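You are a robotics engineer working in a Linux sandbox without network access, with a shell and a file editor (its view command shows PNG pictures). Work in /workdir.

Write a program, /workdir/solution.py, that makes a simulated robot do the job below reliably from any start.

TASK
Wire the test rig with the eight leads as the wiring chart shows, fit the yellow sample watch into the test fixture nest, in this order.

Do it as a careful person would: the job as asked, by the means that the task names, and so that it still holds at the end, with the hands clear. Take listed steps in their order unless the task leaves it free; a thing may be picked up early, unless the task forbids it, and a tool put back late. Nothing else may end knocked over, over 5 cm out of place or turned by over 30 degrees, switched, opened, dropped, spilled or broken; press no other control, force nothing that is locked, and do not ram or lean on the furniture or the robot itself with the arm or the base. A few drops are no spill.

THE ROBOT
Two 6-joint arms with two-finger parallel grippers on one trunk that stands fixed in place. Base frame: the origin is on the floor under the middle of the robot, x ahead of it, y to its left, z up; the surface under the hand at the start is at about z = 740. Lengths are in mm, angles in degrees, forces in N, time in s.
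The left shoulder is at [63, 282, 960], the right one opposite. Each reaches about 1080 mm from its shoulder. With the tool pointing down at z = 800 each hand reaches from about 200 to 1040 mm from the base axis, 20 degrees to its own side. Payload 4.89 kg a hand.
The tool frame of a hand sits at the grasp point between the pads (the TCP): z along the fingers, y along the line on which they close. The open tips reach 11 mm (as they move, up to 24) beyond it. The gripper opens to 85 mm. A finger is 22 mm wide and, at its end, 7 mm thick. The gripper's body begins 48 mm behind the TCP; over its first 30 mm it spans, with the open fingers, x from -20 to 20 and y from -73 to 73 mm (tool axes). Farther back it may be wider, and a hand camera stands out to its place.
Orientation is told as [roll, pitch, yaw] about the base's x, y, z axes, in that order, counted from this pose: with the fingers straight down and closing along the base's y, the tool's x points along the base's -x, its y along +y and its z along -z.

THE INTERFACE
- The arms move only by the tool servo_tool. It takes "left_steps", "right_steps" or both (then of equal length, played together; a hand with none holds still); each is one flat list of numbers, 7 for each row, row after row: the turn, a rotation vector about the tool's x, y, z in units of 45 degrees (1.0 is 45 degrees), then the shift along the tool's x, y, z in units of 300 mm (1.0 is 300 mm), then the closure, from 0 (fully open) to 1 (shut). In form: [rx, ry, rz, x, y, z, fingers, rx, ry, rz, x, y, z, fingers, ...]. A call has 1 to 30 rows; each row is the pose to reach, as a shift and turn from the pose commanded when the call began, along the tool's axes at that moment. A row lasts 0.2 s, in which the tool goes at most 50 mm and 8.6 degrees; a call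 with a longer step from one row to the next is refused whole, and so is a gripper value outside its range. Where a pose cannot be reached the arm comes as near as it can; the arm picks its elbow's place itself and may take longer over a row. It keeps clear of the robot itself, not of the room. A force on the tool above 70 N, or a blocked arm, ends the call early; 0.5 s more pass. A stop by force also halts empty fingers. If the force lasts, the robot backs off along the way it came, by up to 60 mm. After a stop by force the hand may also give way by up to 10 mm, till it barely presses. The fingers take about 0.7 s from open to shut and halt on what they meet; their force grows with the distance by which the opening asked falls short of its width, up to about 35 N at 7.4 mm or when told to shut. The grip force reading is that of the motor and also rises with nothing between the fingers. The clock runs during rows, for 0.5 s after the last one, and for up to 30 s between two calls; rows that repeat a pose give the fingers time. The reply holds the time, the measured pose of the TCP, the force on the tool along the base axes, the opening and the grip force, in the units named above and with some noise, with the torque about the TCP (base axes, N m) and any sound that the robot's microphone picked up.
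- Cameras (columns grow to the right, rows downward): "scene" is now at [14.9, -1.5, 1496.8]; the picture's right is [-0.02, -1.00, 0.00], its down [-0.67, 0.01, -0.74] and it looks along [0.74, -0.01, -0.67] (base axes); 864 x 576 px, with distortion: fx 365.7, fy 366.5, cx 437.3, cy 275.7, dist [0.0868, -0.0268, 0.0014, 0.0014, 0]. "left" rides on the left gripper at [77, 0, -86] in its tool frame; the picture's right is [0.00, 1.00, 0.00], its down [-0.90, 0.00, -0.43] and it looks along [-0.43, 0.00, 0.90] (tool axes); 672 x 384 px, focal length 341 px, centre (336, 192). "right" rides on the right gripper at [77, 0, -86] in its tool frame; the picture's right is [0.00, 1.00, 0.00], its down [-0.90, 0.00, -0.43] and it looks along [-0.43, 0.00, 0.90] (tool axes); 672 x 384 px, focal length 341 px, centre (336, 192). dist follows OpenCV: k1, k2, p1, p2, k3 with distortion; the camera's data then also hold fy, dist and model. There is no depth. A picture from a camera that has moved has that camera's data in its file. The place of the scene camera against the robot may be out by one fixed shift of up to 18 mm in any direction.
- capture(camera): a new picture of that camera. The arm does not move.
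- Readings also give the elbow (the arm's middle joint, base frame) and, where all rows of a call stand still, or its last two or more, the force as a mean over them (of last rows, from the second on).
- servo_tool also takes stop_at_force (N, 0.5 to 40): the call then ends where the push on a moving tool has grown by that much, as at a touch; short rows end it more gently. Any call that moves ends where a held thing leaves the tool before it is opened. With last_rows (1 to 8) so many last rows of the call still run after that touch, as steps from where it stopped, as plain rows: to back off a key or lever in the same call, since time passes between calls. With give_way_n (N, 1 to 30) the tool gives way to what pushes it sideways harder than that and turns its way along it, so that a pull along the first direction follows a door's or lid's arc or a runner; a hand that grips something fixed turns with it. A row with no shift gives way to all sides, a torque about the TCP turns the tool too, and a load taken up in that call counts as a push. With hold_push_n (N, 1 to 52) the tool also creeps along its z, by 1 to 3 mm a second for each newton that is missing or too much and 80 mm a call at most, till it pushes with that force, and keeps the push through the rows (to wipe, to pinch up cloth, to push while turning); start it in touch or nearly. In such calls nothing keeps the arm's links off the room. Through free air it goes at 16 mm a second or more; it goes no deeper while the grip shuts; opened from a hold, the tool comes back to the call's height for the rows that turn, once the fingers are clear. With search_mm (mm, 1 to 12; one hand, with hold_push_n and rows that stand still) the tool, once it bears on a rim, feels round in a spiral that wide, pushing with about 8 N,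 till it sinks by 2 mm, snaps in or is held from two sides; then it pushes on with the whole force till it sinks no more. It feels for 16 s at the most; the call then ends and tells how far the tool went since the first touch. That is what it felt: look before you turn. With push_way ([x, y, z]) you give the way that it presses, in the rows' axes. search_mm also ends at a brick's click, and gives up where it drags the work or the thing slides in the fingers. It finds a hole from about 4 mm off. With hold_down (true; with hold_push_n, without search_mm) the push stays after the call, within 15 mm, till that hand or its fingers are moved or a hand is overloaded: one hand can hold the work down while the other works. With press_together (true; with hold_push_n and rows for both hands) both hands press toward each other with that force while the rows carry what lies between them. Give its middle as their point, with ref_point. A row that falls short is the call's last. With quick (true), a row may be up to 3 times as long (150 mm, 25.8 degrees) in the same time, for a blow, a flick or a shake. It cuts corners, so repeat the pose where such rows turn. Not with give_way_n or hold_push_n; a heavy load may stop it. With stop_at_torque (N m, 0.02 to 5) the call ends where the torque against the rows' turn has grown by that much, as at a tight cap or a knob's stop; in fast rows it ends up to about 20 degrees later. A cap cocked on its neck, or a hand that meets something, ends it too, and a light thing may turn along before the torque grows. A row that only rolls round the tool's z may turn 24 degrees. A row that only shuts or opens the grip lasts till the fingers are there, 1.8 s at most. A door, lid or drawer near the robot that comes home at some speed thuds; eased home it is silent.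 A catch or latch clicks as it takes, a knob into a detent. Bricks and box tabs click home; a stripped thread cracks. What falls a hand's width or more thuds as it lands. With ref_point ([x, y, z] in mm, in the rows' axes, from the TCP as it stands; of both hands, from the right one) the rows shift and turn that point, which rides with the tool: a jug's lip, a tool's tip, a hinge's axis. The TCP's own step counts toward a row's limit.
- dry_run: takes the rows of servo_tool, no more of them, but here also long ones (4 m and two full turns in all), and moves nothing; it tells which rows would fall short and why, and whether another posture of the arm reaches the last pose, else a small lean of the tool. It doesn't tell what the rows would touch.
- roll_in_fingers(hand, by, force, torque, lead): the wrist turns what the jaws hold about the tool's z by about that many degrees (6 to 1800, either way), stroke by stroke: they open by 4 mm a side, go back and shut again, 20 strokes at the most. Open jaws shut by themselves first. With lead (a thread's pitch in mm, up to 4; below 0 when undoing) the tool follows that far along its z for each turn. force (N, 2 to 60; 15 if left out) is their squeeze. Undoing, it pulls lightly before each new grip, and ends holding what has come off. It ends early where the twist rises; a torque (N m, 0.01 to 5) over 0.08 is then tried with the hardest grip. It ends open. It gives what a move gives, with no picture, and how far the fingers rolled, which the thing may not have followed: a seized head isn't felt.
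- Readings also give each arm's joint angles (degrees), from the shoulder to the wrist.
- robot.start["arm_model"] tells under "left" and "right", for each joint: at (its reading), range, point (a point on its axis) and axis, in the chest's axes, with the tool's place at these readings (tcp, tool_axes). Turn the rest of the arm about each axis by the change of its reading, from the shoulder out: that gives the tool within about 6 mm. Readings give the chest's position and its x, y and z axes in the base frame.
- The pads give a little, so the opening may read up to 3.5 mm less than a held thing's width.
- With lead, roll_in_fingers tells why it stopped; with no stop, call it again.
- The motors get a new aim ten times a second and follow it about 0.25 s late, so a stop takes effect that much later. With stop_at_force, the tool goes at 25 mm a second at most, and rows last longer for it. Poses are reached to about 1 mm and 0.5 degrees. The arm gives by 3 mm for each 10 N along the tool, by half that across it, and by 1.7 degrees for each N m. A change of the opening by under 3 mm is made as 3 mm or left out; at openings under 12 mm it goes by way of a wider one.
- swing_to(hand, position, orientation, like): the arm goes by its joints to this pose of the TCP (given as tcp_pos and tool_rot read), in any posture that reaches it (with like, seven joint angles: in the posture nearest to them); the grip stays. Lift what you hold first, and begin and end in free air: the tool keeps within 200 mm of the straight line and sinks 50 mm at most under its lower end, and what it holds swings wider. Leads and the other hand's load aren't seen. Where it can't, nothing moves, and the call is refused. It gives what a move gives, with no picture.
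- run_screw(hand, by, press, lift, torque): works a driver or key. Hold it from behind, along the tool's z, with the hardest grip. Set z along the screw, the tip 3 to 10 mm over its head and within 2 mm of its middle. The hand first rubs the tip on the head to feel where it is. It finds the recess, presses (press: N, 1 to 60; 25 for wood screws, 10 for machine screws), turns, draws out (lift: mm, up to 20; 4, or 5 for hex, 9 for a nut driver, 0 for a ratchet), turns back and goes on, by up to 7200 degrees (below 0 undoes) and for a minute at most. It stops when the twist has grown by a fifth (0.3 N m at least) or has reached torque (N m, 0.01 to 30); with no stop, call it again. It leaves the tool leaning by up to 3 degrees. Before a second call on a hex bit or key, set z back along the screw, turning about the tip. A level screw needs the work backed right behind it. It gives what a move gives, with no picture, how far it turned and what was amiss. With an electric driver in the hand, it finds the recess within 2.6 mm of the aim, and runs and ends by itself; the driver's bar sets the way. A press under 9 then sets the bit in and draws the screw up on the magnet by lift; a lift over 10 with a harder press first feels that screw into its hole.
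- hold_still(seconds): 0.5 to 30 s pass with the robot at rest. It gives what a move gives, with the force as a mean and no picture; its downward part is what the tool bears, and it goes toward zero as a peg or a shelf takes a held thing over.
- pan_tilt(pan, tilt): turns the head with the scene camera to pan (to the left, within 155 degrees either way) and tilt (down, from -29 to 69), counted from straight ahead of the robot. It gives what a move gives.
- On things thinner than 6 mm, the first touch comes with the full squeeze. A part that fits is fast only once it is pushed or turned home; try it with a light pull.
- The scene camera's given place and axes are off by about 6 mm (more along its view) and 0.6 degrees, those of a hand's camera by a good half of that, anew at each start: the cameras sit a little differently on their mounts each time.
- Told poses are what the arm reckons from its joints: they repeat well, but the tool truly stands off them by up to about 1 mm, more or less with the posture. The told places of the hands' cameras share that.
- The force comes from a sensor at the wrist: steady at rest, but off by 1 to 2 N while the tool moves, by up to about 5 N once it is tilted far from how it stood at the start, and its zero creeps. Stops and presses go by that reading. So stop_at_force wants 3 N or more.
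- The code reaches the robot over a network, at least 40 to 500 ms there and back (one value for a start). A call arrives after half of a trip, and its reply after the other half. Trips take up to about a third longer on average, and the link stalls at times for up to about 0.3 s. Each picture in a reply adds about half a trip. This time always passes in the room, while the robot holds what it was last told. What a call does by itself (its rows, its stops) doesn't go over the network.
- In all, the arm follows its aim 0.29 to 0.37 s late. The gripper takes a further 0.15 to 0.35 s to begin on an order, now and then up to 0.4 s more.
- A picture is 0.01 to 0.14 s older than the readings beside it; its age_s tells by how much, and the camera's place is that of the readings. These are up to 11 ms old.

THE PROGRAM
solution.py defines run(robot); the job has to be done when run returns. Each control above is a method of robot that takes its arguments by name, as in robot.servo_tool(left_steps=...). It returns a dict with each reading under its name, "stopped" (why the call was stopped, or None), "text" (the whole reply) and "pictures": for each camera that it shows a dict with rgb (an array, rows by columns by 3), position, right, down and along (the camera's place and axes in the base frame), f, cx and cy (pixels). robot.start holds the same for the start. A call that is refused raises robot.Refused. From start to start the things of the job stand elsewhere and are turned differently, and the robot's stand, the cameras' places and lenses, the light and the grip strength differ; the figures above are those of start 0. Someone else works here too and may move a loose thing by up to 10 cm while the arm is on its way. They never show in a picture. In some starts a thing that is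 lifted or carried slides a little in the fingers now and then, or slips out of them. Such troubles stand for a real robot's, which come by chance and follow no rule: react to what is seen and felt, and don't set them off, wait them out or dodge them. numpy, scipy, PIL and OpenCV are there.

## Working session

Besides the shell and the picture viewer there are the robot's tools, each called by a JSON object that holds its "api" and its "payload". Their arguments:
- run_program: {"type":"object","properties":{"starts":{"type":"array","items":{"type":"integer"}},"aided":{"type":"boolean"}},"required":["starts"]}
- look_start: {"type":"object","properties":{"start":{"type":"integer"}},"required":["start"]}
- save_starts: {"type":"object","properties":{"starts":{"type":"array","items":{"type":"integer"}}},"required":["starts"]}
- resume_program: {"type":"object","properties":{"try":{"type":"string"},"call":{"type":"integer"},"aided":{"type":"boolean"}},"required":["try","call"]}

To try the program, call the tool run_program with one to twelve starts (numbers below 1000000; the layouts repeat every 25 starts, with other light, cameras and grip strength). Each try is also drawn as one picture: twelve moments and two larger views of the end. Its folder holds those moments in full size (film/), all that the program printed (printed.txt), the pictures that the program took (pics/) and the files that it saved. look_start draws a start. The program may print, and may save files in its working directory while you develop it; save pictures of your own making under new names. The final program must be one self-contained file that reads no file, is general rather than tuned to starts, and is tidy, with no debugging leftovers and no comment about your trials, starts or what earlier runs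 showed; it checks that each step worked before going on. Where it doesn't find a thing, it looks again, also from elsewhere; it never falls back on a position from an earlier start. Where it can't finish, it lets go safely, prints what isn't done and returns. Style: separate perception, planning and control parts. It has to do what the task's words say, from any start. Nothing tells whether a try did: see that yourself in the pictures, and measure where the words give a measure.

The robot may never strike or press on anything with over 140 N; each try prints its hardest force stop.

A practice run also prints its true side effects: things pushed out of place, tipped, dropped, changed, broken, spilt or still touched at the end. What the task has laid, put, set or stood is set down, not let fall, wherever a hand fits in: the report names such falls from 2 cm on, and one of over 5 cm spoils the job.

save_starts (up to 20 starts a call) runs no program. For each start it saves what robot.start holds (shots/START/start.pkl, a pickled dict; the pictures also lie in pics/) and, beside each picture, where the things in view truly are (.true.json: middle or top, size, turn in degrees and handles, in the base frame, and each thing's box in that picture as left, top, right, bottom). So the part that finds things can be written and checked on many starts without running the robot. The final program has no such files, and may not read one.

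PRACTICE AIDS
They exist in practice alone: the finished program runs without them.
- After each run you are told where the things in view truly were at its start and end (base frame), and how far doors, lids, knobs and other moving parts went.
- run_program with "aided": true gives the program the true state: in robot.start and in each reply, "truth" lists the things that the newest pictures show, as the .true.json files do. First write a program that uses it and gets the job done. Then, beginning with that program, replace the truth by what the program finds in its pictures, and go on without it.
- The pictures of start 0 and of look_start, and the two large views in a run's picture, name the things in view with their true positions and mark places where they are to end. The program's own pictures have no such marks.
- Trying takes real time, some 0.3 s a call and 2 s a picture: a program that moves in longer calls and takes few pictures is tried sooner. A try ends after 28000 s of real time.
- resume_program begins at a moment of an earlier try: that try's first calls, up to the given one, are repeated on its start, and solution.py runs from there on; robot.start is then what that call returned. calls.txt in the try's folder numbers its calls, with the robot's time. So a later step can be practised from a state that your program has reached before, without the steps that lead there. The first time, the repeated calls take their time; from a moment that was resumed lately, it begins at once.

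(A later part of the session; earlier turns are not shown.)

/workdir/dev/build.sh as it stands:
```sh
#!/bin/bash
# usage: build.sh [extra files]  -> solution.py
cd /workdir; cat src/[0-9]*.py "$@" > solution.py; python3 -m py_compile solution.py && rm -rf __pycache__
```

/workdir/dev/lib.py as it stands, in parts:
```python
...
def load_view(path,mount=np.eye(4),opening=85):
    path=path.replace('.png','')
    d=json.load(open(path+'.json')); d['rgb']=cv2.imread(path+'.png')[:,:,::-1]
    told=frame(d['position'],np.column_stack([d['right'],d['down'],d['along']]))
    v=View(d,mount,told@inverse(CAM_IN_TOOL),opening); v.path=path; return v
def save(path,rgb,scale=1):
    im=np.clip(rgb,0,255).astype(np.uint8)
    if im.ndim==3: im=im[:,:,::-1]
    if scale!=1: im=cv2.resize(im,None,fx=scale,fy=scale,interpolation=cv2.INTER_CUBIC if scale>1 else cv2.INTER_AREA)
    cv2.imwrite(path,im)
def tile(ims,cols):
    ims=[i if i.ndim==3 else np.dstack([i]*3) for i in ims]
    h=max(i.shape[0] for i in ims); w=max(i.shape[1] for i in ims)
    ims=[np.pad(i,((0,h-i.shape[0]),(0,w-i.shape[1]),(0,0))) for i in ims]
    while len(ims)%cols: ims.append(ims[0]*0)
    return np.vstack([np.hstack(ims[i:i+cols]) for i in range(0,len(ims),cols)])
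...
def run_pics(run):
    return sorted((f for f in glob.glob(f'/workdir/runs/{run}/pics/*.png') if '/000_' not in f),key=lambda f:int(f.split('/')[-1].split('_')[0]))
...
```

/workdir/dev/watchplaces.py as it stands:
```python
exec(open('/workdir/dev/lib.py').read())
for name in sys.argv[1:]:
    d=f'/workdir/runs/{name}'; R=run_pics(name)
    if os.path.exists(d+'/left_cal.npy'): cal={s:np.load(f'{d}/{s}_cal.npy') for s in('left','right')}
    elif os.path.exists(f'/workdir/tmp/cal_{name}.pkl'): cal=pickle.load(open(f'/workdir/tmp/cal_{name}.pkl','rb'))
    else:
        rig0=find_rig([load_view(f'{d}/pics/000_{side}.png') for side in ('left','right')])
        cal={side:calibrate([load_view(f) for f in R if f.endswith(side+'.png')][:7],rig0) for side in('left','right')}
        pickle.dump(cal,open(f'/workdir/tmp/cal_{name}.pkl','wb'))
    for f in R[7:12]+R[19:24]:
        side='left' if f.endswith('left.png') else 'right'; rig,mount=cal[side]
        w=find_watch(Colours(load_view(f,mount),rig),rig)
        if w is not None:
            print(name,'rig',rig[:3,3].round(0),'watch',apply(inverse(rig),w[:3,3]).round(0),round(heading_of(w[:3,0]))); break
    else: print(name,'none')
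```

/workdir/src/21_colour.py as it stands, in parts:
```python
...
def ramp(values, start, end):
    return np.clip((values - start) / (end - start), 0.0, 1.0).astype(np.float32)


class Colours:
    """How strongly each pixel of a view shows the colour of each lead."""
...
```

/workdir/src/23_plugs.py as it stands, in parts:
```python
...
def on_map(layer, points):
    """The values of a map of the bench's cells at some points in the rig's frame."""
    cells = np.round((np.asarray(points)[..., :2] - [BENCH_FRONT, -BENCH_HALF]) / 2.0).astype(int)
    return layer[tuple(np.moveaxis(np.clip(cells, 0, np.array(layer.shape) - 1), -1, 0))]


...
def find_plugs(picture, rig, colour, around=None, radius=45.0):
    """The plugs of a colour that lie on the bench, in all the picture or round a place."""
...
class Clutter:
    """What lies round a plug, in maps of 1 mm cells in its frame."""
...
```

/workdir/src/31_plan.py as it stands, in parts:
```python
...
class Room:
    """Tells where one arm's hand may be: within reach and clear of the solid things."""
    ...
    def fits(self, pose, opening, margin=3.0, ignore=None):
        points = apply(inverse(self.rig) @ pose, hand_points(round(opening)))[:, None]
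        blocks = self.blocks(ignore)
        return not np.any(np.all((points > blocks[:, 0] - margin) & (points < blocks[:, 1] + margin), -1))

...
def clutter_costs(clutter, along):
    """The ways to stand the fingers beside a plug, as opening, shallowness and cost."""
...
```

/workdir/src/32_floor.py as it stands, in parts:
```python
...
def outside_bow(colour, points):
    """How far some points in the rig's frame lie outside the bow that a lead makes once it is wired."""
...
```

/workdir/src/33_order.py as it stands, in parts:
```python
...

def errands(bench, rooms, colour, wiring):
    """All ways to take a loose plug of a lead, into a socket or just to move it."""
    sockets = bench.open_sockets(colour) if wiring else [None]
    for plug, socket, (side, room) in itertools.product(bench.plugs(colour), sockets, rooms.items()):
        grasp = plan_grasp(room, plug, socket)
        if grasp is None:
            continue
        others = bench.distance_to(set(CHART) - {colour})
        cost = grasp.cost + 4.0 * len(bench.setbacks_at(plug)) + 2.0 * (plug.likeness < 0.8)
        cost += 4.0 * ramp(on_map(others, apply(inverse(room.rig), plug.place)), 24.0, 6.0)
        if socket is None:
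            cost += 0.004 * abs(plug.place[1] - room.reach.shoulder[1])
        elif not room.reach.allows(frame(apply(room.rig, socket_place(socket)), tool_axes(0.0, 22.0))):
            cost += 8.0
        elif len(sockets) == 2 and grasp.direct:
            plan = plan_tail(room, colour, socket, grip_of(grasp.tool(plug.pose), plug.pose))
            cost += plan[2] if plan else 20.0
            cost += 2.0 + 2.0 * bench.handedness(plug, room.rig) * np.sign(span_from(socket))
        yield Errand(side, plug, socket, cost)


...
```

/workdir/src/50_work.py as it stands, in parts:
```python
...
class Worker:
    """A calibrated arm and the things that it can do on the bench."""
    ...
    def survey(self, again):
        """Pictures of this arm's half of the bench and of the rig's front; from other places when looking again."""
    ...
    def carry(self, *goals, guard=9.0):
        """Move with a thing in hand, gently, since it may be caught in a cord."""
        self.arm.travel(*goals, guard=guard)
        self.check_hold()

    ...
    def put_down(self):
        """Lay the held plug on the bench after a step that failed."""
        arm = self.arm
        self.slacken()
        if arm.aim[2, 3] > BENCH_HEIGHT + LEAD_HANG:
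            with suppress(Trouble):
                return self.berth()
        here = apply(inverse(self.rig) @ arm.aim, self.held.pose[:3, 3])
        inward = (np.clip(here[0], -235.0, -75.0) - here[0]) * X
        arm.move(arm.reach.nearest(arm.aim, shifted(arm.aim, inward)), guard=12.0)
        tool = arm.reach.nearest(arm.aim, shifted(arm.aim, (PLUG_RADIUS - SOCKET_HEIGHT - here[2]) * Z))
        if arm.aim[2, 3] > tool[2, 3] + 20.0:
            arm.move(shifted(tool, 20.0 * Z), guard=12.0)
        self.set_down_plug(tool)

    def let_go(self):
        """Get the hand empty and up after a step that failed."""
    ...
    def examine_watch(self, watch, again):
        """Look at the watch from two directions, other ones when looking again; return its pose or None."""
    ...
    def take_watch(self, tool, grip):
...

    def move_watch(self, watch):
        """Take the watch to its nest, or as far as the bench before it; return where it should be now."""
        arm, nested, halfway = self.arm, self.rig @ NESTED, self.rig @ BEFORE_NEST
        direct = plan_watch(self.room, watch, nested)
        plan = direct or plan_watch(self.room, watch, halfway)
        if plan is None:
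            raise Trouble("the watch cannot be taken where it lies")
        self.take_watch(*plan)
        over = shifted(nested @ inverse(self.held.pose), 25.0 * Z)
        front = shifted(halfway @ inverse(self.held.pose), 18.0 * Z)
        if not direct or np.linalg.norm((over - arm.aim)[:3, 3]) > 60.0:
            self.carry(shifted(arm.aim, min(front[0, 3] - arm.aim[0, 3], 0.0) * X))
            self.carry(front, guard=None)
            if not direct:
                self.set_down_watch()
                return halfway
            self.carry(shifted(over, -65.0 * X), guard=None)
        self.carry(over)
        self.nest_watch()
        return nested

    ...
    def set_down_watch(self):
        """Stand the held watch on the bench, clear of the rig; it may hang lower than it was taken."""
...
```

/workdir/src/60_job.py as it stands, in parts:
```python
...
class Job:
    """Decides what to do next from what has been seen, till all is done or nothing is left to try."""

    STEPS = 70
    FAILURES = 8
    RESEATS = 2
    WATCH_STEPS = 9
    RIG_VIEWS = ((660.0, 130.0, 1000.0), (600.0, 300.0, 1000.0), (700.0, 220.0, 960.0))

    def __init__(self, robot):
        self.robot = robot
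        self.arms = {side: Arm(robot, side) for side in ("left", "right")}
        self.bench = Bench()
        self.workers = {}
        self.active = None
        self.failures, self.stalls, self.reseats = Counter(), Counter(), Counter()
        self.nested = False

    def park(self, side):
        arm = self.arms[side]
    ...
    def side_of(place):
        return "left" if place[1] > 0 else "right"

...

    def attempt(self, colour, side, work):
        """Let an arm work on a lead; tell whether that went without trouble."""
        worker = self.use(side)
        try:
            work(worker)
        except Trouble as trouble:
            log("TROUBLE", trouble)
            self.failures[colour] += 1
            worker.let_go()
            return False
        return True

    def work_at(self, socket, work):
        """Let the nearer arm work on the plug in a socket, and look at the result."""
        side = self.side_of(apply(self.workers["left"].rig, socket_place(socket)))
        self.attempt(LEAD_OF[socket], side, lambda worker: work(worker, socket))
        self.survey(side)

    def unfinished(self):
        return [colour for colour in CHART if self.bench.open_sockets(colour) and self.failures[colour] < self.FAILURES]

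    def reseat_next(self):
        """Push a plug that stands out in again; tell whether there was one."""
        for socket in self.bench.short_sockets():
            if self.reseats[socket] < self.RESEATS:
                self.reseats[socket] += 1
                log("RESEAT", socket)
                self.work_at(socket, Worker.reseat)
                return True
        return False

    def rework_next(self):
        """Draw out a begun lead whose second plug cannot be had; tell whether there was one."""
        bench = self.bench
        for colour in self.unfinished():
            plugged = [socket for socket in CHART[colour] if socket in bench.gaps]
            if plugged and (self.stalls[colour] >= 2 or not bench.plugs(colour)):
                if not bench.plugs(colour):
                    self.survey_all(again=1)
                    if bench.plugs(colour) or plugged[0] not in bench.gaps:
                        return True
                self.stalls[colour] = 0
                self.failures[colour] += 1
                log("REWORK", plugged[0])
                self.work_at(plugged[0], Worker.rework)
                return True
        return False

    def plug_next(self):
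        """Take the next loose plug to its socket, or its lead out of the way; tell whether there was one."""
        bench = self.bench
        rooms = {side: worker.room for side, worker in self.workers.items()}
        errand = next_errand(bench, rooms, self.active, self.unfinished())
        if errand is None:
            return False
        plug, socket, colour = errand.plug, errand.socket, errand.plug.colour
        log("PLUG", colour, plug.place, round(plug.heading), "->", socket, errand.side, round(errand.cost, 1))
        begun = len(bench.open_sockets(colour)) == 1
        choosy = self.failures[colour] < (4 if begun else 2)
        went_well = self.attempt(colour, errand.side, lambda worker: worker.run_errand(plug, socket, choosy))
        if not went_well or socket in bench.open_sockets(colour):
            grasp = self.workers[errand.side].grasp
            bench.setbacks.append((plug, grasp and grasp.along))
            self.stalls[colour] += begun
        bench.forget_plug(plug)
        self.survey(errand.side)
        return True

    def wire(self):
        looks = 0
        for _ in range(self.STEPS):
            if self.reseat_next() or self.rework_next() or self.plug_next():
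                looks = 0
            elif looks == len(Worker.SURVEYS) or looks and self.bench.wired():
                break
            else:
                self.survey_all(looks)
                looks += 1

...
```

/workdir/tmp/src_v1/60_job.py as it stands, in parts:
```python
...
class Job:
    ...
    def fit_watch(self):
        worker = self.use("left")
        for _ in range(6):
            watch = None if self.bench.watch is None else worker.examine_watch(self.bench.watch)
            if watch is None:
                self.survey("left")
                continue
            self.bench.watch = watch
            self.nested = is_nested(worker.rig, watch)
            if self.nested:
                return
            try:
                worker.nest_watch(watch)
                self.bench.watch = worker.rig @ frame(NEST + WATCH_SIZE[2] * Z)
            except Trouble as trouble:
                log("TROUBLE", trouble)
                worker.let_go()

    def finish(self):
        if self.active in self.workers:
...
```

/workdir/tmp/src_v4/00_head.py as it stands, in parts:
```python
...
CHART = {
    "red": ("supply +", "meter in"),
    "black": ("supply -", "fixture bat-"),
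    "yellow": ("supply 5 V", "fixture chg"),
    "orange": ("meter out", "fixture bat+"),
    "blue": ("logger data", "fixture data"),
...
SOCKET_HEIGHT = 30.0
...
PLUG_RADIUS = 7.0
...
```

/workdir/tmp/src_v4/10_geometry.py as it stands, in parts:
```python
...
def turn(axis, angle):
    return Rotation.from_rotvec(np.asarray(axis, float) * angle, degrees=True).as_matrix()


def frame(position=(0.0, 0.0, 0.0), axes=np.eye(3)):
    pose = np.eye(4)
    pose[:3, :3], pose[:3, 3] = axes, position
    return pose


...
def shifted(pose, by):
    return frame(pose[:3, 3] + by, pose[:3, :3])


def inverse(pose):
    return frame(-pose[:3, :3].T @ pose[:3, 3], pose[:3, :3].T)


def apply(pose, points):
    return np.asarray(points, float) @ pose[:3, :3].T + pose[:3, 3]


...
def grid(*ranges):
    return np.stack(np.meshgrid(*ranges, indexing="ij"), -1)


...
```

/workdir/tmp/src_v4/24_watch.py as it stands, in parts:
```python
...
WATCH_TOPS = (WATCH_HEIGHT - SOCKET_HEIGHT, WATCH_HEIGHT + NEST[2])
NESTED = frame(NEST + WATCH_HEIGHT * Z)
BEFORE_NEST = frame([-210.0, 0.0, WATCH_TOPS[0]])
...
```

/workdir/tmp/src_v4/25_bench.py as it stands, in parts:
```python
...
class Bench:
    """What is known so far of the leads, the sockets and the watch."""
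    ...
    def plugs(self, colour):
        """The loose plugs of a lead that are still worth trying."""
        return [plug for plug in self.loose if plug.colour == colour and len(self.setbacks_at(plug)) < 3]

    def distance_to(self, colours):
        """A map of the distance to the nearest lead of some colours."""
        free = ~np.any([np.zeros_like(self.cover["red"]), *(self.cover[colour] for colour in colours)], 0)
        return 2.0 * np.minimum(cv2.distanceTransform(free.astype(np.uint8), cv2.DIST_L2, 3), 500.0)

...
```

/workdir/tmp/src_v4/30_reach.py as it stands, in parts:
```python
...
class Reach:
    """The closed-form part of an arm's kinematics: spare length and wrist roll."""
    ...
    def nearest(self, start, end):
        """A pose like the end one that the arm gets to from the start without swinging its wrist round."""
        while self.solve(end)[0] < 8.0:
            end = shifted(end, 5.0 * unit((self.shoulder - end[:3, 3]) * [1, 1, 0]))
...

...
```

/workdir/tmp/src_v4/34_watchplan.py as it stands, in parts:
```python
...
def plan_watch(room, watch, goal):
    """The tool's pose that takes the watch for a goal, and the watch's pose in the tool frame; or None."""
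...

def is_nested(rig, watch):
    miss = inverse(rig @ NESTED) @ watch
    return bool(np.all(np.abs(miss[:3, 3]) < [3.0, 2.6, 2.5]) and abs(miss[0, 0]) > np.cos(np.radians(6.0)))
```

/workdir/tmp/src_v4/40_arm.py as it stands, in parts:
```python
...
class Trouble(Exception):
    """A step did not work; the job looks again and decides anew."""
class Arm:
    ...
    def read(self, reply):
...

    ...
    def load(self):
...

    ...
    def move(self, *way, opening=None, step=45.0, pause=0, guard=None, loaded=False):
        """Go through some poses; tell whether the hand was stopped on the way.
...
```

View /workdir/tmp/m.png

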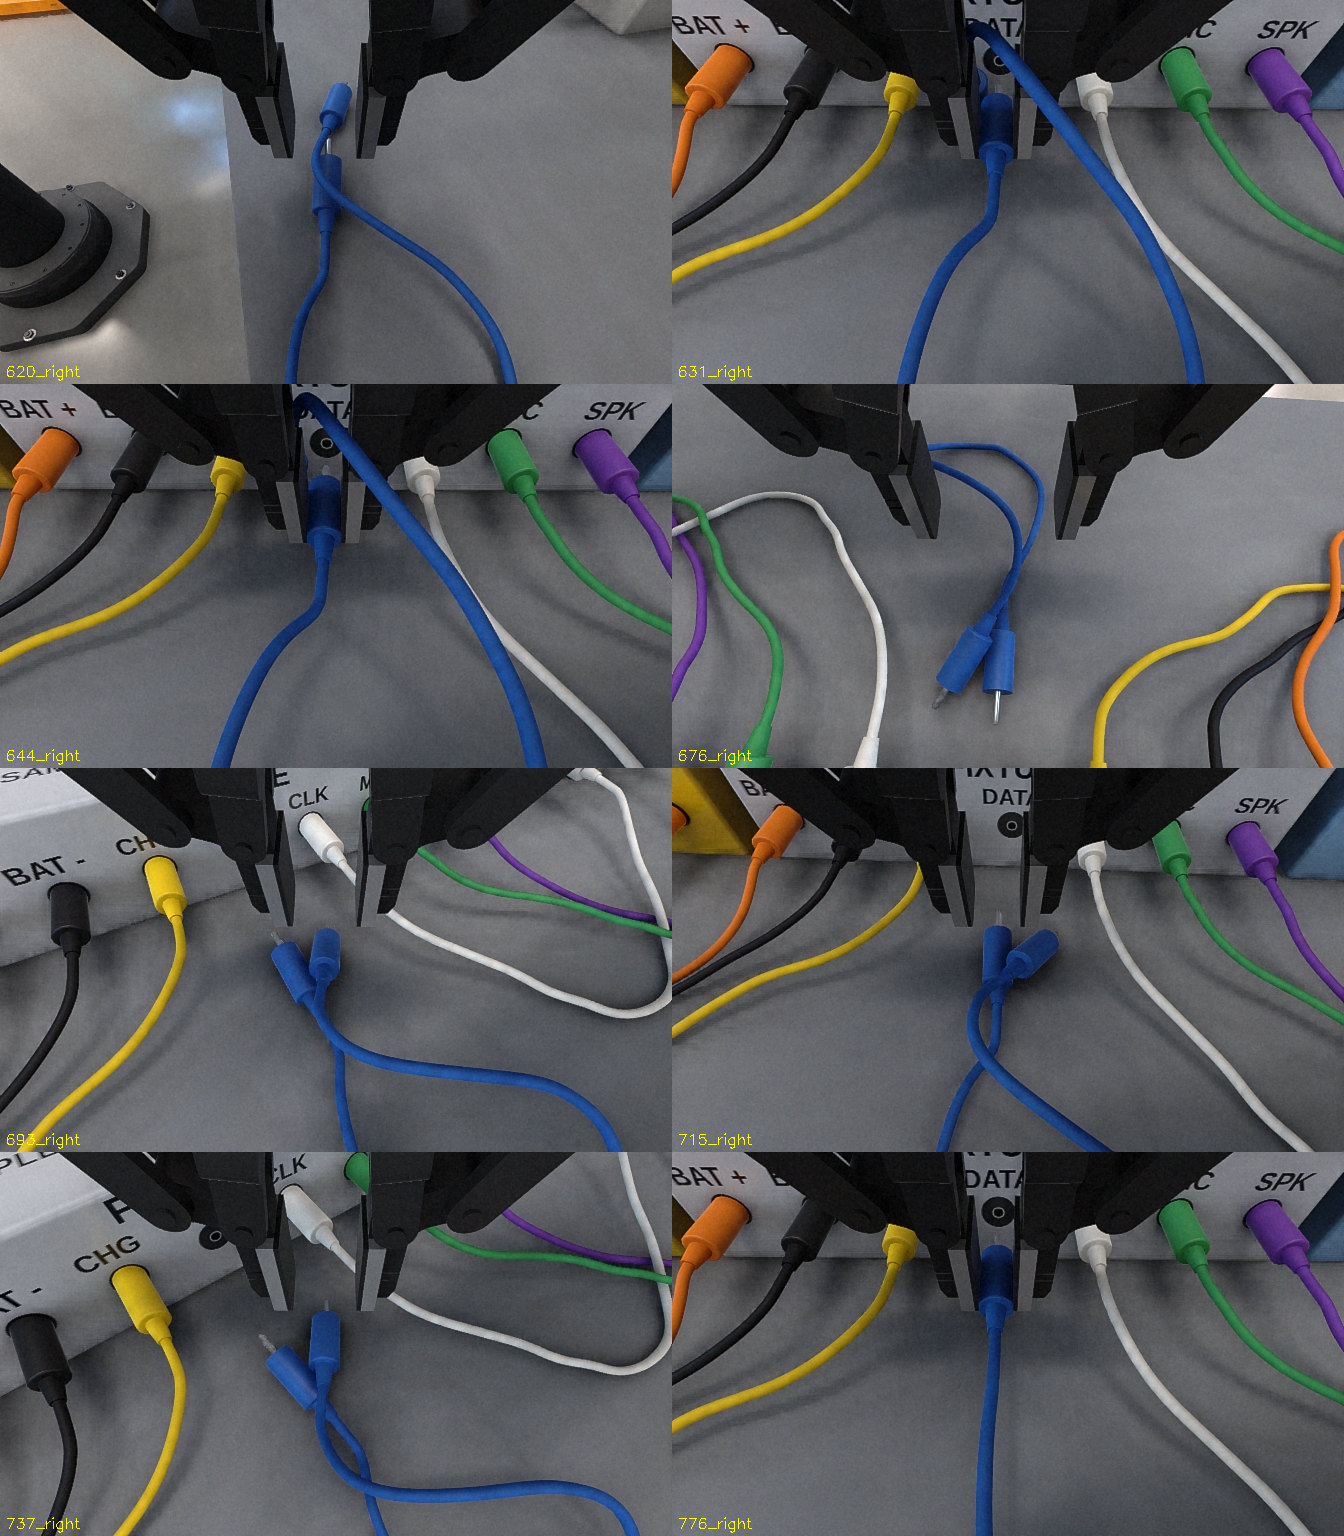

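```bash
cd /workdir && sed -n '/^class Clutter/,/^def /p' src/23_plugs.py; grep -n "under_own_cord" src/*.py; python3 dev/watchplaces.py 023_start1023; cat > tmp/t.py <<'E'
exec(open('/workdir/dev/lib.py').read())
name='023_start1023'; cal=pickle.load(open(f'/workdir/tmp/cal_{name}.pkl','rb')); R=run_pics(name)
rig,mount=cal['right']; ims=[]
for n in (151,166,173,180):
    p=Colours(load_view(R[n-1],mount,45),rig); ims.append(p.view.rgb)
    for pl in find_plugs(p,rig,'blue'):
        c=Clutter(p,pl); print(n,pl.place,round(pl.heading),round(pl.likeness,2),c.under_own_cord,c.crossings)
        for a in (-12,-9,-6,-3,0,4,9,13): print('   ',a,min(clutter_costs(c,a),key=lambda w:w[2]),end='')
        print()
save('/workdir/tmp/m.png',tile(ims,2))
E
python3 tmp/t.py
```

```text
class Clutter:
    """What lies round a plug, in maps of 1 mm cells in its frame."""

    SPAN = np.arange(-45.0, 46.0)

    def __init__(self, picture, plug):
        view, flat = picture.view, frame(plug.place, turn(Z, plug.heading))
        pin = round_piece((PLUG_HALF, 3.0), (PLUG_HALF + PIN[plug.colour], 3.0))
        own = np.zeros(view.rgb.shape[:2], np.uint8)
        for piece in (*PLUG_SHAPE, pin):
            cv2.fillConvexPoly(own, cv2.convexHull(np.round(view.project(apply(plug.pose, piece))).astype(np.int32)), 1)
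        away = cv2.distanceTransform(1 - own, cv2.DIST_L2, 3) / picture.scale
        paints = {colour: picture.paint(colour) for colour in CHART}
        paints["black"] = paints["black"] * ramp(picture.darkness, 0.6, 0.9)
        beside = np.max([paint * (away > (4.5 if colour == "black" else 1.5)) for colour, paint in paints.items()], 0)
        foreign = np.max([paint for colour, paint in paints.items() if colour != plug.colour], 0)
        cells = grid(self.SPAN, self.SPAN, [0.0])[:, :, 0]
        self.cords = view.sample((beside * view.clear).astype(np.float32), apply(flat, cells - 3.0 * Z)) > 0.5
        disc = cv2.getStructuringElement(cv2.MORPH_ELLIPSE, (9, 9))
        self.bodies = cv2.morphologyEx(self.cords.astype(np.uint8), cv2.MORPH_OPEN, disc) > 0
        above = view.sample(foreign, apply(flat, cells + PLUG_RADIUS * Z))[:, np.abs(self.SPAN) <= 4.0] > 0.5
        alike = view.sample(paints[plug.colour] * (away > 1.5), apply(flat, cells + 4.0 * Z)) > 0.5
        flanks = [ndimage.binary_dilation(alike[:, np.abs(self.SPAN - side * 10.0) <= 1.0].any(1), iterations=5)
                  for side in (-1, 1)]
        on_body = np.abs(self.SPAN) < PLUG_HALF - 1.0
        self.under_own_cord = plug.colour != "black" and bool(np.any(flanks[0] & flanks[1] & on_body))
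        self.crossings = self.SPAN[((above.sum(1) >= 4) | (flanks[0] & flanks[1] & self.under_own_cord)) & on_body]

    def area(self, layer, along, inner, outer):
        """The covered area in the two strips that the fingers take up beside the plug's axis."""
        across = (np.abs(self.SPAN) >= inner) & (np.abs(self.SPAN) <= outer)
        return int(layer[np.abs(self.SPAN - along) <= FINGER_HALF + 1.0][:, across].sum())
src/23_plugs.py:188:        self.under_own_cord = plug.colour != "black" and bool(np.any(flanks[0] & flanks[1] & on_body))
src/23_plugs.py:189:        self.crossings = self.SPAN[((above.sum(1) >= 4) | (flanks[0] & flanks[1] & self.under_own_cord)) & on_body]
src/50_work.py:306:        log(" grasp", grasp, clutter.under_own_cord, clutter.crossings)
023_start1023 rig [899. -15. 770.] watch [-91. 435.  -2.] 26
151 [ 675.8 -417.6  746.8] 62 0.97 False []
    -12 (24.0, False, 0.0)    -9 (24.0, False, 0.0)    -6 (24.0, False, 0.0)    -3 (24.0, False, 0.0)    0 (24.0, False, 0.0)    4 (24.0, False, 0.0)    9 (24.0, False, 0.0)    13 (24.0, False, 0.0)
151 [ 657.2 -473.1  746.9] 76 0.78 False []
    -12 (24.0, True, 2.0)    -9 (30.0, True, 1.3599999999999999)    -6 (24.0, True, 1.0)    -3 (24.0, False, 0.0)    0 (24.0, False, 0.0)    4 (24.0, False, 0.0)    9 (24.0, True, 1.0)    13 (24.0, True, 1.0)
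166 [824.7 -13.1 746.8] 2 0.74 False []
    -12 (24.0, True, 34.0)    -9 (24.0, True, 34.0)    -6 (24.0, True, 34.0)    -3 (24.0, True, 34.0)    0 (24.0, True, 34.0)    4 (24.0, True, 34.0)    9 (24.0, True, 34.0)    13 (18.0, False, 33.36)
166 [826.4 -30.  746.8] -27 0.74 False []
    -12 (24.0, True, 34.0)    -9 (24.0, True, 34.0)    -6 (24.0, True, 34.0)    -3 (24.0, True, 34.0)    0 (24.0, True, 34.0)    4 (24.0, True, 34.0)    9 (21.0, False, 33.09)    13 (24.0, False, 33.0)
173 [825.9 -29.8 746.8] -24 0.74 False []
    -12 (24.0, True, 34.0)    -9 (24.0, True, 34.0)    -6 (24.0, True, 34.0)    -3 (24.0, True, 34.0)    0 (24.0, True, 34.0)    4 (18.0, False, 33.36)    9 (21.0, False, 33.09)    13 (18.0, False, 3.36)
173 [823.9 -11.7 746.8] 3 0.71 False []
    -12 (24.0, True, 34.0)    -9 (24.0, True, 34.0)    -6 (24.0, True, 34.0)    -3 (24.0, True, 34.0)    0 (18.0, False, 33.36)    4 (18.0, False, 33.36)    9 (21.0, False, 33.09)    13 (21.0, False, 33.09)
180 [831.  -28.9 746.8] -36 0.83 False []
    -12 (24.0, True, 34.0)    -9 (24.0, True, 34.0)    -6 (24.0, True, 34.0)    -3 (18.0, False, 33.36)    0 (21.0, False, 33.09)    4 (18.0, False, 3.36)    9 (24.0, False, 0.0)    13 (24.0, False, 0.0)
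180 [824.7  -9.1 746.8] 8 0.74 False []
    -12 (24.0, True, 34.0)    -9 (24.0, True, 34.0)    -6 (24.0, True, 34.0)    -3 (24.0, True, 34.0)    0 (24.0, True, 34.0)    4 (24.0, True, 34.0)    9 (24.0, True, 34.0)    13 (18.0, False, 33.36)
```

View /workdir/tmp/m.png

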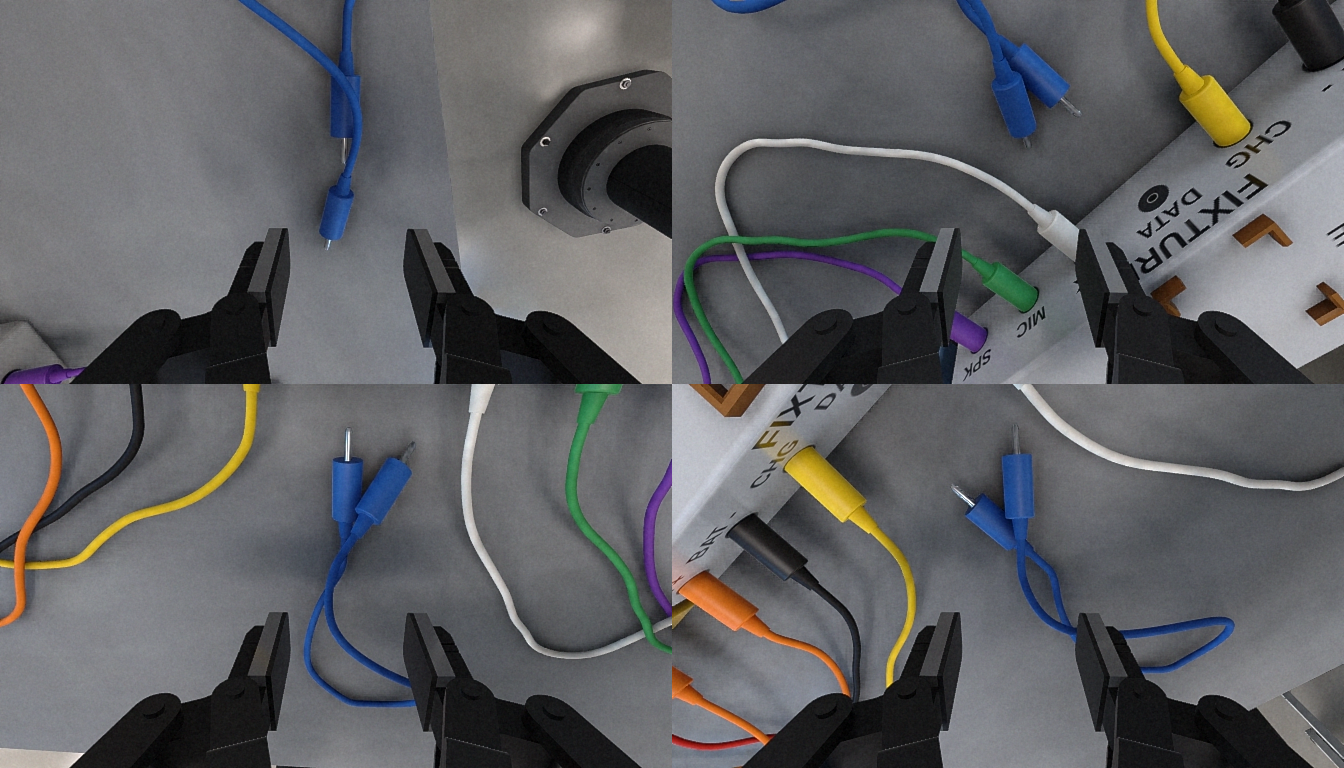

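```bash
cd /workdir && sed -n 1,25p src/24_watch.py; grep -n "def on_map" -A8 src/*.py; grep -n "def ramp" -A5 src/*.py; grep -n "def grid" -A5 src/*.py;  grep -n "def held_watch" -A22 src/*.py; grep -n "def hand_pieces" -A22 src/*.py; cat > tmp/t.py <<'E'
exec(open('/workdir/dev/lib.py').read())
st=pickle.load(open('/workdir/shots/24/start.pkl','rb'))
reach=Reach(st['arm_model']['left'],np.array(st['chest position']))
for ry in (-15,84):
    rig=frame([900,ry,770]); b=Bench(); room=Room(reach,rig,b)
    print('rig y',ry,'layout 24:',plan_watch(room,rig@frame([-60,408,-1.5],turn(Z,54)),rig@frame([-130,500,-1.5])) is not None)
    for x in (-30,-45,-60,-75,-90):
        row=[]
        for y in (320,360,400,420,440,460,500,560,620):
            row.append(''.join('.' if plan_watch(room,rig@frame([x,y,-1.5],turn(Z,h)),rig@frame([-130,500,-1.5])) else 'X' for h in range(0,180,15)))
        print(x,' '.join(row))
E
time python3 tmp/t.py
```

```text
# ---------------------------------------------------------------------------
# Perception: the watch
# ---------------------------------------------------------------------------

def watch_rim(inset):
    """Points round the watch's top, set in from its edge."""
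    angles = np.radians(np.arange(5.0, 360.0, 10.0))
    ways = np.column_stack([np.cos(angles), np.sin(angles), np.zeros(len(angles))])
    return np.sign(ways) * (WATCH_CASE / 2 - WATCH_CORNER) + ways * (WATCH_CORNER - inset)


GLASS_SHAPE = (watch_rim(WATCH_RIM),)
RIM_STEPS = [(round(8.5 * np.cos(angle)), round(8.5 * np.sin(angle))) for angle in np.radians(range(0, 360, 30))]
WATCH_TOPS = (WATCH_HEIGHT - SOCKET_HEIGHT, WATCH_HEIGHT + NEST[2])
NESTED = frame(NEST + WATCH_HEIGHT * Z)
BEFORE_NEST = frame([-210.0, 0.0, WATCH_TOPS[0]])


def watch_likeness(picture, poses):
    """How well each pose explains a yellow rim round a glass, which is dark unless it mirrors something."""
    def mean(image, points):
        placed = points @ np.swapaxes(poses[:, :3, :3], 1, 2) + poses[:, None, :3, 3]
        return (picture.view.sample(image, placed) * picture.view.sample(picture.view.clear, placed)).mean(1)
src/23_plugs.py:54:def on_map(layer, points):
src/23_plugs.py-55-    """The values of a map of the bench's cells at some points in the rig's frame."""
src/23_plugs.py-56-    cells = np.round((np.asarray(points)[..., :2] - [BENCH_FRONT, -BENCH_HALF]) / 2.0).astype(int)
src/23_plugs.py-57-    return layer[tuple(np.moveaxis(np.clip(cells, 0, np.array(layer.shape) - 1), -1, 0))]
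src/23_plugs.py-58-
src/23_plugs.py-59-
src/23_plugs.py-60-def plug_likeness(picture, colour, poses):
src/23_plugs.py-61-    """How well each pose explains the colour: a filled body, free flanks and a cord at the rear only."""
src/23_plugs.py-62-    def mean(points):
src/21_colour.py:13:def ramp(values, start, end):
src/21_colour.py-14-    return np.clip((values - start) / (end - start), 0.0, 1.0).astype(np.float32)
src/21_colour.py-15-
src/21_colour.py-16-
src/21_colour.py-17-class Colours:
src/21_colour.py-18-    """How strongly each pixel of a view shows the colour of each lead."""
src/10_geometry.py:63:def grid(*ranges):
src/10_geometry.py-64-    return np.stack(np.meshgrid(*ranges, indexing="ij"), -1)
src/10_geometry.py-65-
src/10_geometry.py-66-
src/10_geometry.py-67-def tip_reach(opening):
src/10_geometry.py-68-    """How far the fingertips reach beyond the TCP."""
src/24_watch.py:70:def held_watch(picture, grip):
src/24_watch.py-71-    """How far the held watch has slid in the fingers, from the foot of its base against the fixture; or None."""
src/24_watch.py-72-    length, width = WATCH_BASE[:2] / 2
src/24_watch.py-73-    foot = (grid([-length], [-width, width], [-WATCH_HEIGHT, 7.0 - WATCH_HEIGHT]).reshape(-1, 3),)
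src/24_watch.py-74-    expected = picture.view.tool @ grip
src/24_watch.py-75-    shifts = grid(np.arange(-9.0, 9.1, 1.0), [-0.6, 0.0, 0.6], np.arange(-9.0, 3.1, 0.6)).reshape(-1, 3)
src/24_watch.py-76-    pose = search_outline(picture, "dark", foot, expected, shifts, (0,))[0]
src/24_watch.py-77-    pose, edged = fit_outline([picture], "dark", foot, pose, [3.0, 1.0, 3.0, 0.5, 0.01, 0.5])
src/24_watch.py-78-    log(" watch held", (inverse(expected) @ pose)[:3, 3], round(edged, 2))
src/24_watch.py-79-    return (inverse(expected) @ pose)[:3, 3] * [1, 0, 1] if edged > 0.45 else None
src/10_geometry.py:72:def hand_pieces(opening):
src/10_geometry.py-73-    """The hand as convex pieces, each given by its corners in the tool frame."""
src/10_geometry.py-74-    half, tip = opening / 2, tip_reach(opening)
src/10_geometry.py-75-    pieces = []
src/10_geometry.py-76-    for side in (-1, 1):
src/10_geometry.py-77-        pad = [(11, half, tip), (11, half + 8, tip), (11, half, tip - 37), (11, half + 12, tip - 37)]
src/10_geometry.py-78-        links = [(14, half, tip - 37), (14, half + 26, tip - 44), (20, 8, -60), (20, 62 + opening / 7, -68)]
src/10_geometry.py-79-        for outline in (pad, links):
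src/10_geometry.py-80-            pieces.append(np.array([(x * s, y * side, z) for x, y, z in outline for s in (-1, 1)], float))
src/10_geometry.py-81-    pieces.append(grid([-57.0, 100.0], [-16.0, 16.0], [-130.0, -84.0]).reshape(-1, 3))
src/10_geometry.py-82-    pieces.append(grid([-42.0, 42.0], [-42.0, 42.0], [-200.0, -92.0]).reshape(-1, 3))
src/10_geometry.py-83-    return pieces
src/10_geometry.py-84-
rig y -15 layout 24: True
-30 ...XXXXXXX.. ...XXXXXXX.. ...XXXXXXX.. ...XXXXX.... ............ ............ ............ ............ ............
-45 .....XXX.... .....XXX.... .....XX..... ............ ............ ............ ............ ............ ............
-60 ......X..... ......X..... ............ ............ ............ ............ ............ ............ ............
-75 ............ ............ ............ ............ ............ ............ ............ ............ ............
-90 ............ ............ ............ ............ ............ ............ ............ ............ ............
rig y 84 layout 24: True
-30 ...XXXXXXX.. ...XXXXXXX.. ...XXXXXXX.. ...XXXXX.... ............ ............ ............ ............ ............
-45 .....XXX.... .....XXX.... .....XX..... ............ ............ ............ ............ ............ ............
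-60 ......X..... ......X..... ............ ............ ............ ............ ............ ............ ............
-75 ............ ............ ............ ............ ............ ............ ............ ............ ............
-90 ............ ............ ............ ............ ............ ............ ............ ............ ............
real	0m2.746s
user	0m2.786s
sys	0m0.085s
```

```bash
cd /workdir && cp -r src tmp/src_v1 && python3 - <<'E'
import re
def sub(path,a,b):
    t=open(path).read(); assert t.count(a)==1,(path,a,t.count(a)); open(path,'w').write(t.replace(a,b))
sub('src/34_watchplan.py','''def is_nested(''','''def bars_wiring(rig, watch, colours):
    """Whether the watch stands where the plugs of some leads go in, or where their bows come to lie."""
    place = apply(inverse(rig), watch[:3, 3])
    margin = np.interp(place[0], [-125.0, -100.0], [12.0, 45.0])
    return any(outside_bow(colour, place) < margin for colour in colours)


def plan_watch_aside(room, watch):
    """The nearest free spot for the watch beside the rig, and the plan to take it there; or None."""
    sides = [*range(490, 611, 30), *range(-450, -611, -30)]
    places = grid(np.arange(-220.0, -90.0, 30.0), sides, WATCH_TOPS[:1]).reshape(-1, 3)
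    costs = np.linalg.norm(apply(room.rig, places) - watch[:3, 3], axis=-1)
    costs += 300.0 * ramp(on_map(room.bench.distance_to(CHART), places), 80.0, 45.0)
    for place in places[np.argsort(costs)]:
        spot = room.rig @ frame(place)
        plan = plan_watch(room, watch, spot)
        if plan is not None:
            return spot, plan
    return None


def is_nested(''')
sub('src/50_work.py','''    def move_watch(self, watch):
        """Take the watch to its nest, or as far as the bench before it; return where it should be now."""
        arm, nested, halfway = self.arm, self.rig @ NESTED, self.rig @ BEFORE_NEST
''','''    def carry_watch(self, spot):
        """Carry the watch low over the bench, away from the rig first, till it is above a spot."""
        over = shifted(spot @ inverse(self.held.pose), 18.0 * Z)
        self.carry(shifted(self.arm.aim, min(over[0, 3] - self.arm.aim[0, 3], 0.0) * X))
        self.carry(over, guard=None)

    def stand_watch_aside(self):
        """Move the watch out of the way of the leads."""
        watch = self.examine_watch(self.bench.watch, 0)
        if watch is None:
            raise Trouble("the watch is not where it was")
        if bars_wiring(self.rig, watch, CHART):
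            planned = plan_watch_aside(self.room, watch)
            if planned is None:
                raise Trouble("the watch cannot be moved out of the way")
            self.take_watch(*planned[1])
            self.carry_watch(planned[0])
            self.set_down_watch()

    def move_watch(self, watch):
        """Take the watch to its nest, or as far as the bench before it; return where it should be now."""
        arm, nested, halfway = self.arm, self.rig @ NESTED, self.rig @ BEFORE_NEST
''')
sub('src/50_work.py','''        front = shifted(halfway @ inverse(self.held.pose), 18.0 * Z)
        if not direct or np.linalg.norm((over - arm.aim)[:3, 3]) > 60.0:
            self.carry(shifted(arm.aim, min(front[0, 3] - arm.aim[0, 3], 0.0) * X))
            self.carry(front, guard=None)
''','''        if not direct or np.linalg.norm((over - arm.aim)[:3, 3]) > 60.0:
            self.carry_watch(halfway)
''')
sub('src/50_work.py','''        inward = (np.clip(here[0], -235.0, -75.0) - here[0]) * X
        arm.move(arm.reach.nearest(arm.aim, shifted(arm.aim, inward)), guard=12.0)
        tool = arm.reach.nearest(arm.aim, shifted(arm.aim, (PLUG_RADIUS - SOCKET_HEIGHT - here[2]) * Z))
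''','''        down = (PLUG_RADIUS - SOCKET_HEIGHT - here[2]) * Z
        goals = [shifted(arm.aim, (x - here[0]) * X) for x in (np.clip(here[0], -235.0, -75.0), -150.0, -235.0)]
        goal = next((goal for goal in goals if self.room.fits(shifted(goal, down), 26.0, 8.0)), goals[0])
        arm.move(arm.reach.nearest(arm.aim, goal), guard=12.0)
        tool = arm.reach.nearest(arm.aim, shifted(arm.aim, down))
''')
sub('src/33_order.py','''def errands(bench''','''def lies_behind(plug, other):
    """Whether a plug lies where another one's cord leaves that, and so likely under that cord."""
    x, y, _ = apply(inverse(other.pose), plug.place)
    return -100.0 < x < -8.0 and abs(y) < 20.0


def errands(bench''')
sub('src/33_order.py','''        if socket is None:
            cost += 0.004''','''        cost += 8.0 * any(lies_behind(plug, other) for other in bench.plugs(colour))
        if socket is None:
            cost += 0.004''')
t=open('src/60_job.py').read()
a=t.index('    def rework_next(self):'); b=t.index('    def plug_next(self):')
t=t[:a]+'''    def rework_next(self, stalls):
        """Draw out a begun lead whose second plug has been missed so often; tell whether there was one."""
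        for colour in self.unfinished():
            plugged = [socket for socket in CHART[colour] if socket in self.bench.gaps]
            if plugged and self.stalls[colour] >= stalls:
                self.stalls[colour] = 0
                self.failures[colour] += 1
                log("REWORK", plugged[0])
                self.work_at(plugged[0], Worker.rework)
                return True
        return False

'''+t[b:]
open('src/60_job.py','w').write(t)
sub('src/60_job.py','''    def reseat_next(self):''','''    def make_way(self):
        """Stand the watch aside if it is in the way of the wiring; tell whether it was."""
        watch = self.bench.watch
        if watch is None or not self.shifts_left or not bars_wiring(self.workers["left"].rig, watch, self.unfinished()):
            return False
        self.shifts_left -= 1
        side = self.side_of(watch[:3, 3])
        log("ASIDE", watch[:3, 3])
        self.attempt("watch", side, Worker.stand_watch_aside)
        self.survey(side)
        return True

    def reseat_next(self):''')
sub('src/60_job.py','''        self.nested = False

''','''        self.shifts_left = self.WATCH_SHIFTS
        self.nested = False

''')
sub('src/60_job.py','''    WATCH_STEPS = 9
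''','''    WATCH_SHIFTS = 4
    WATCH_STEPS = 9
''')
sub('src/60_job.py','''    def attempt(self, colour, side, work):
        """Let an arm work on a lead; tell whether that went without trouble."""''','''    def attempt(self, thing, side, work):
        """Let an arm work on the watch or on the lead of a colour; tell whether that went without trouble."""''')
sub('src/60_job.py','''            self.failures[colour] += 1
            worker.let_go()''','''            self.failures[thing] += 1
            worker.let_go()''')
sub('src/60_job.py','''            if self.reseat_next() or self.rework_next() or self.plug_next():
                looks = 0
''','''            if (self.make_way() or self.reseat_next() or self.rework_next(stalls=2) or self.plug_next()
                    or looks >= 2 and self.rework_next(stalls=0)):
                looks = 0
''')
E
grep -n "def refit_plug" -A25 src/23_plugs.py; grep -n "def find_plugs" -A42 src/23_plugs.py; python3 dev/final.py
```

```text
116:def refit_plug(pictures, plug):
117-    """The plug's pose, height and pitch included, from pictures out of two directions; None if it has gone."""
118-    pose, edged = fit_outline(pictures, plug.colour, PLUG_SHAPE, plug.pose, ANYWHERE, (4.0, 3.0, 2.0))
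119-    last = search_outline(pictures[-1], plug.colour, PLUG_SHAPE, pose, NEARBY, (0,))[0]
120-    if edged < 0.6 or np.linalg.norm((last - pose)[:3, 3]) > 2.5:
121-        return None
122-    pitch = np.degrees(np.arcsin(pose[2, 0]))
123-    return Plug(plug.colour, frame(pose[:3, 3], turn(Z, heading_of(pose[:3, 0])) @ turn(Y, -pitch)), edged)
124-
125-
126-def held_plug(picture, colour, grip):
127-    """How far a held plug has slid and pitched in the fingers, from the rims of its body; None if they don't show."""
128-    view = picture.view
129-    layers = np.dstack([np.log(cv2.GaussianBlur(view.rgb, (0, 0), 0.6) + 20.0), picture.relief(colour)])
130-    slope = cv2.Sobel(layers.astype(np.float32), cv2.CV_32F, 0, 1, scale=0.125)
131-    slides, pitches = np.arange(-12.0, 12.0, 0.1), np.arange(-24.0, 24.1, 0.5)
132-    turns = np.array([turn(Y, RIM_BIAS - pitch) for pitch in pitches])
133-    score = 1.0
134-    for rim, inward in PLUG_RIMS:
135-        points = (rim @ np.swapaxes(turns, 1, 2))[:, None] + slides[:, None, None] * X
136-        across = view.sample(slope, apply(view.tool @ grip, points.reshape(-1, len(rim), 3))).mean(1)
137-        contrast = np.linalg.norm(across[:, :3], axis=-1)
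138-        if inward:
139-            contrast = 0.25 * contrast + np.maximum(inward * across[:, 3], 0.0)
140-        score = score * np.cbrt(contrast + 0.02)
141-    row, column = divmod(int(np.argmax(score)), len(slides))
75:def find_plugs(picture, rig, colour, around=None, radius=45.0):
76-    """The plugs of a colour that lie on the bench, in all the picture or round a place."""
77-    cells = bench_cells(rig, PLUG_RADIUS)
78-    strength, seen = picture.shows(colour, cells)
79-    thick = cv2.blur(strength * seen, (5, 5)) > 0.62
80-    if around is not None:
81-        thick &= np.linalg.norm(cells[..., :2] - around[:2], axis=-1) < radius
82-    thick &= cv2.blur(strength * seen, (17, 17)) < 0.72
83-    seeds = cells[thick]
84-    seeds = seeds[::len(seeds) // 1300 + 1]
85-    if not len(seeds):
86-        return []
87-    poses = np.repeat([frame(axes=turn(Z, heading)) for heading in range(0, 360, 15)], len(seeds), axis=0)
88-    poses[:, :3, 3] = np.tile(seeds, (24, 1))
89-    scores = plug_likeness(picture, colour, poses)
90-    plugs = []
91-    for _ in range(6):
92-        best = np.argmax(scores)
93-        if scores[best] < 0.5:
94-            break
95-        scores[np.linalg.norm(poses[:, :3, 3] - poses[best, :3, 3], axis=1) < 11.0] = 0.0
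96-        tries = []
97-        for start in (poses[best], poses[best] @ frame(axes=turn(Z, 180))):
98-            start = search_outline(picture, colour, PLUG_SHAPE, start, NEARBY, (-12, -6, 0, 6, 12))[0]
99-            pose, edged = fit_outline([picture], colour, PLUG_SHAPE, start, ON_BENCH)
100-            tries.append(Plug(colour, pose, (edged + plug_likeness(picture, colour, pose[None])[0]) / 2))
101-        plugs.append(max(tries, key=lambda plug: plug.likeness))
102-        found = apply(inverse(plugs[-1].pose), poses[:, :3, 3])
103-        scores[(np.abs(found[:, 0]) < 22.0) & (np.abs(found[:, 1]) < 9.0)] = 0.0
104-    return distinct([plug for plug in plugs if plug.likeness > 0.66])
105-
106-
107-def distinct(plugs):
108-    """The likeliest of all sightings of each plug."""
109-    kept = []
110-    for plug in sorted(plugs, key=lambda plug: -plug.likeness):
111-        if all(other.colour != plug.colour or np.linalg.norm(other.place - plug.place) > 12.5 for other in kept):
112-            kept.append(plug)
113-    return kept
114-
115-
116-def refit_plug(pictures, plug):
117-    """The plug's pose, height and pitch included, from pictures out of two directions; None if it has gone."""
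2140 lines []
```

```bash
cd /workdir && python3 - <<'E'
def sub(path,a,b):
    t=open(path).read(); assert t.count(a)==1,(path,a,t.count(a)); open(path,'w').write(t.replace(a,b))
sub('src/50_work.py','''        if bars_wiring(self.rig, watch, CHART):
            planned = plan_watch_aside(self.room, watch)
            if planned is None:
                raise Trouble("the watch cannot be moved out of the way")
            self.take_watch(*planned[1])
            self.carry_watch(planned[0])
            self.set_down_watch()
''','''        self.bench.watch = watch
        if not bars_wiring(self.rig, watch, CHART):
            return
        planned = plan_watch_aside(self.room, watch)
        if planned is None:
            raise Trouble("the watch cannot be moved out of the way")
        spot, plan = planned
        self.take_watch(*plan)
        self.carry_watch(spot)
        self.set_down_watch()
        self.bench.watch = spot
''')
E
./dev/build.sh; cat dev/sum.py
```

```text
import sys,glob,re
run=sys.argv[1]
for d in sorted(glob.glob(f'/workdir/runs/{run}_start*'),key=lambda d:int(d.split('start')[1])):
    L=[l.rstrip() for l in open(d+'/log.txt')]
    ev=[]; n=0; cur=''; nb=0
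    for l in L:
        t=l.split(None,1)[1]
        if t.startswith('pic'): n+=1
        if t.startswith('PLUG'): cur=t.split()[1]+'>'+t.split('->')[1].strip()
        if t.startswith('berth'): nb+=1
        if t.startswith(('TROUBLE','RESEAT','REWORK','drawn')) or 'thud' in t or 'left the tool' in t: ev.append(f'[{n}] '+t[:70])
        if t.startswith('poke') and not t.startswith('poke (0.0, 0.0)'): ev.append(f'[{n}] {cur} '+t[:30])
        if t.startswith('push') and not t.startswith('push 0.0'): ev.append(f'[{n}] {cur} '+t[:42])
        if t.startswith('watch set') and '(0.0, 0.0)' not in t: ev.append(f'[{n}] '+t[:60])
        if t.startswith('held'):
            m=re.search(r'slide (\S+) pitch (\S+) (\S+)',t)
            if abs(float(m[1]))>2.5 or abs(float(m[2]))>3.5 or float(m[3])<0.13: ev.append(f'[{n}] {cur} {m[0]}')
    print(d.split('/')[-1],n,'pics',nb,'berths',open(d+'/printed.txt').read().strip().splitlines()[-1][:40])
    for e in ev[:int(sys.argv[2]) if len(sys.argv)>2 else 14]: print('    ',e)
```

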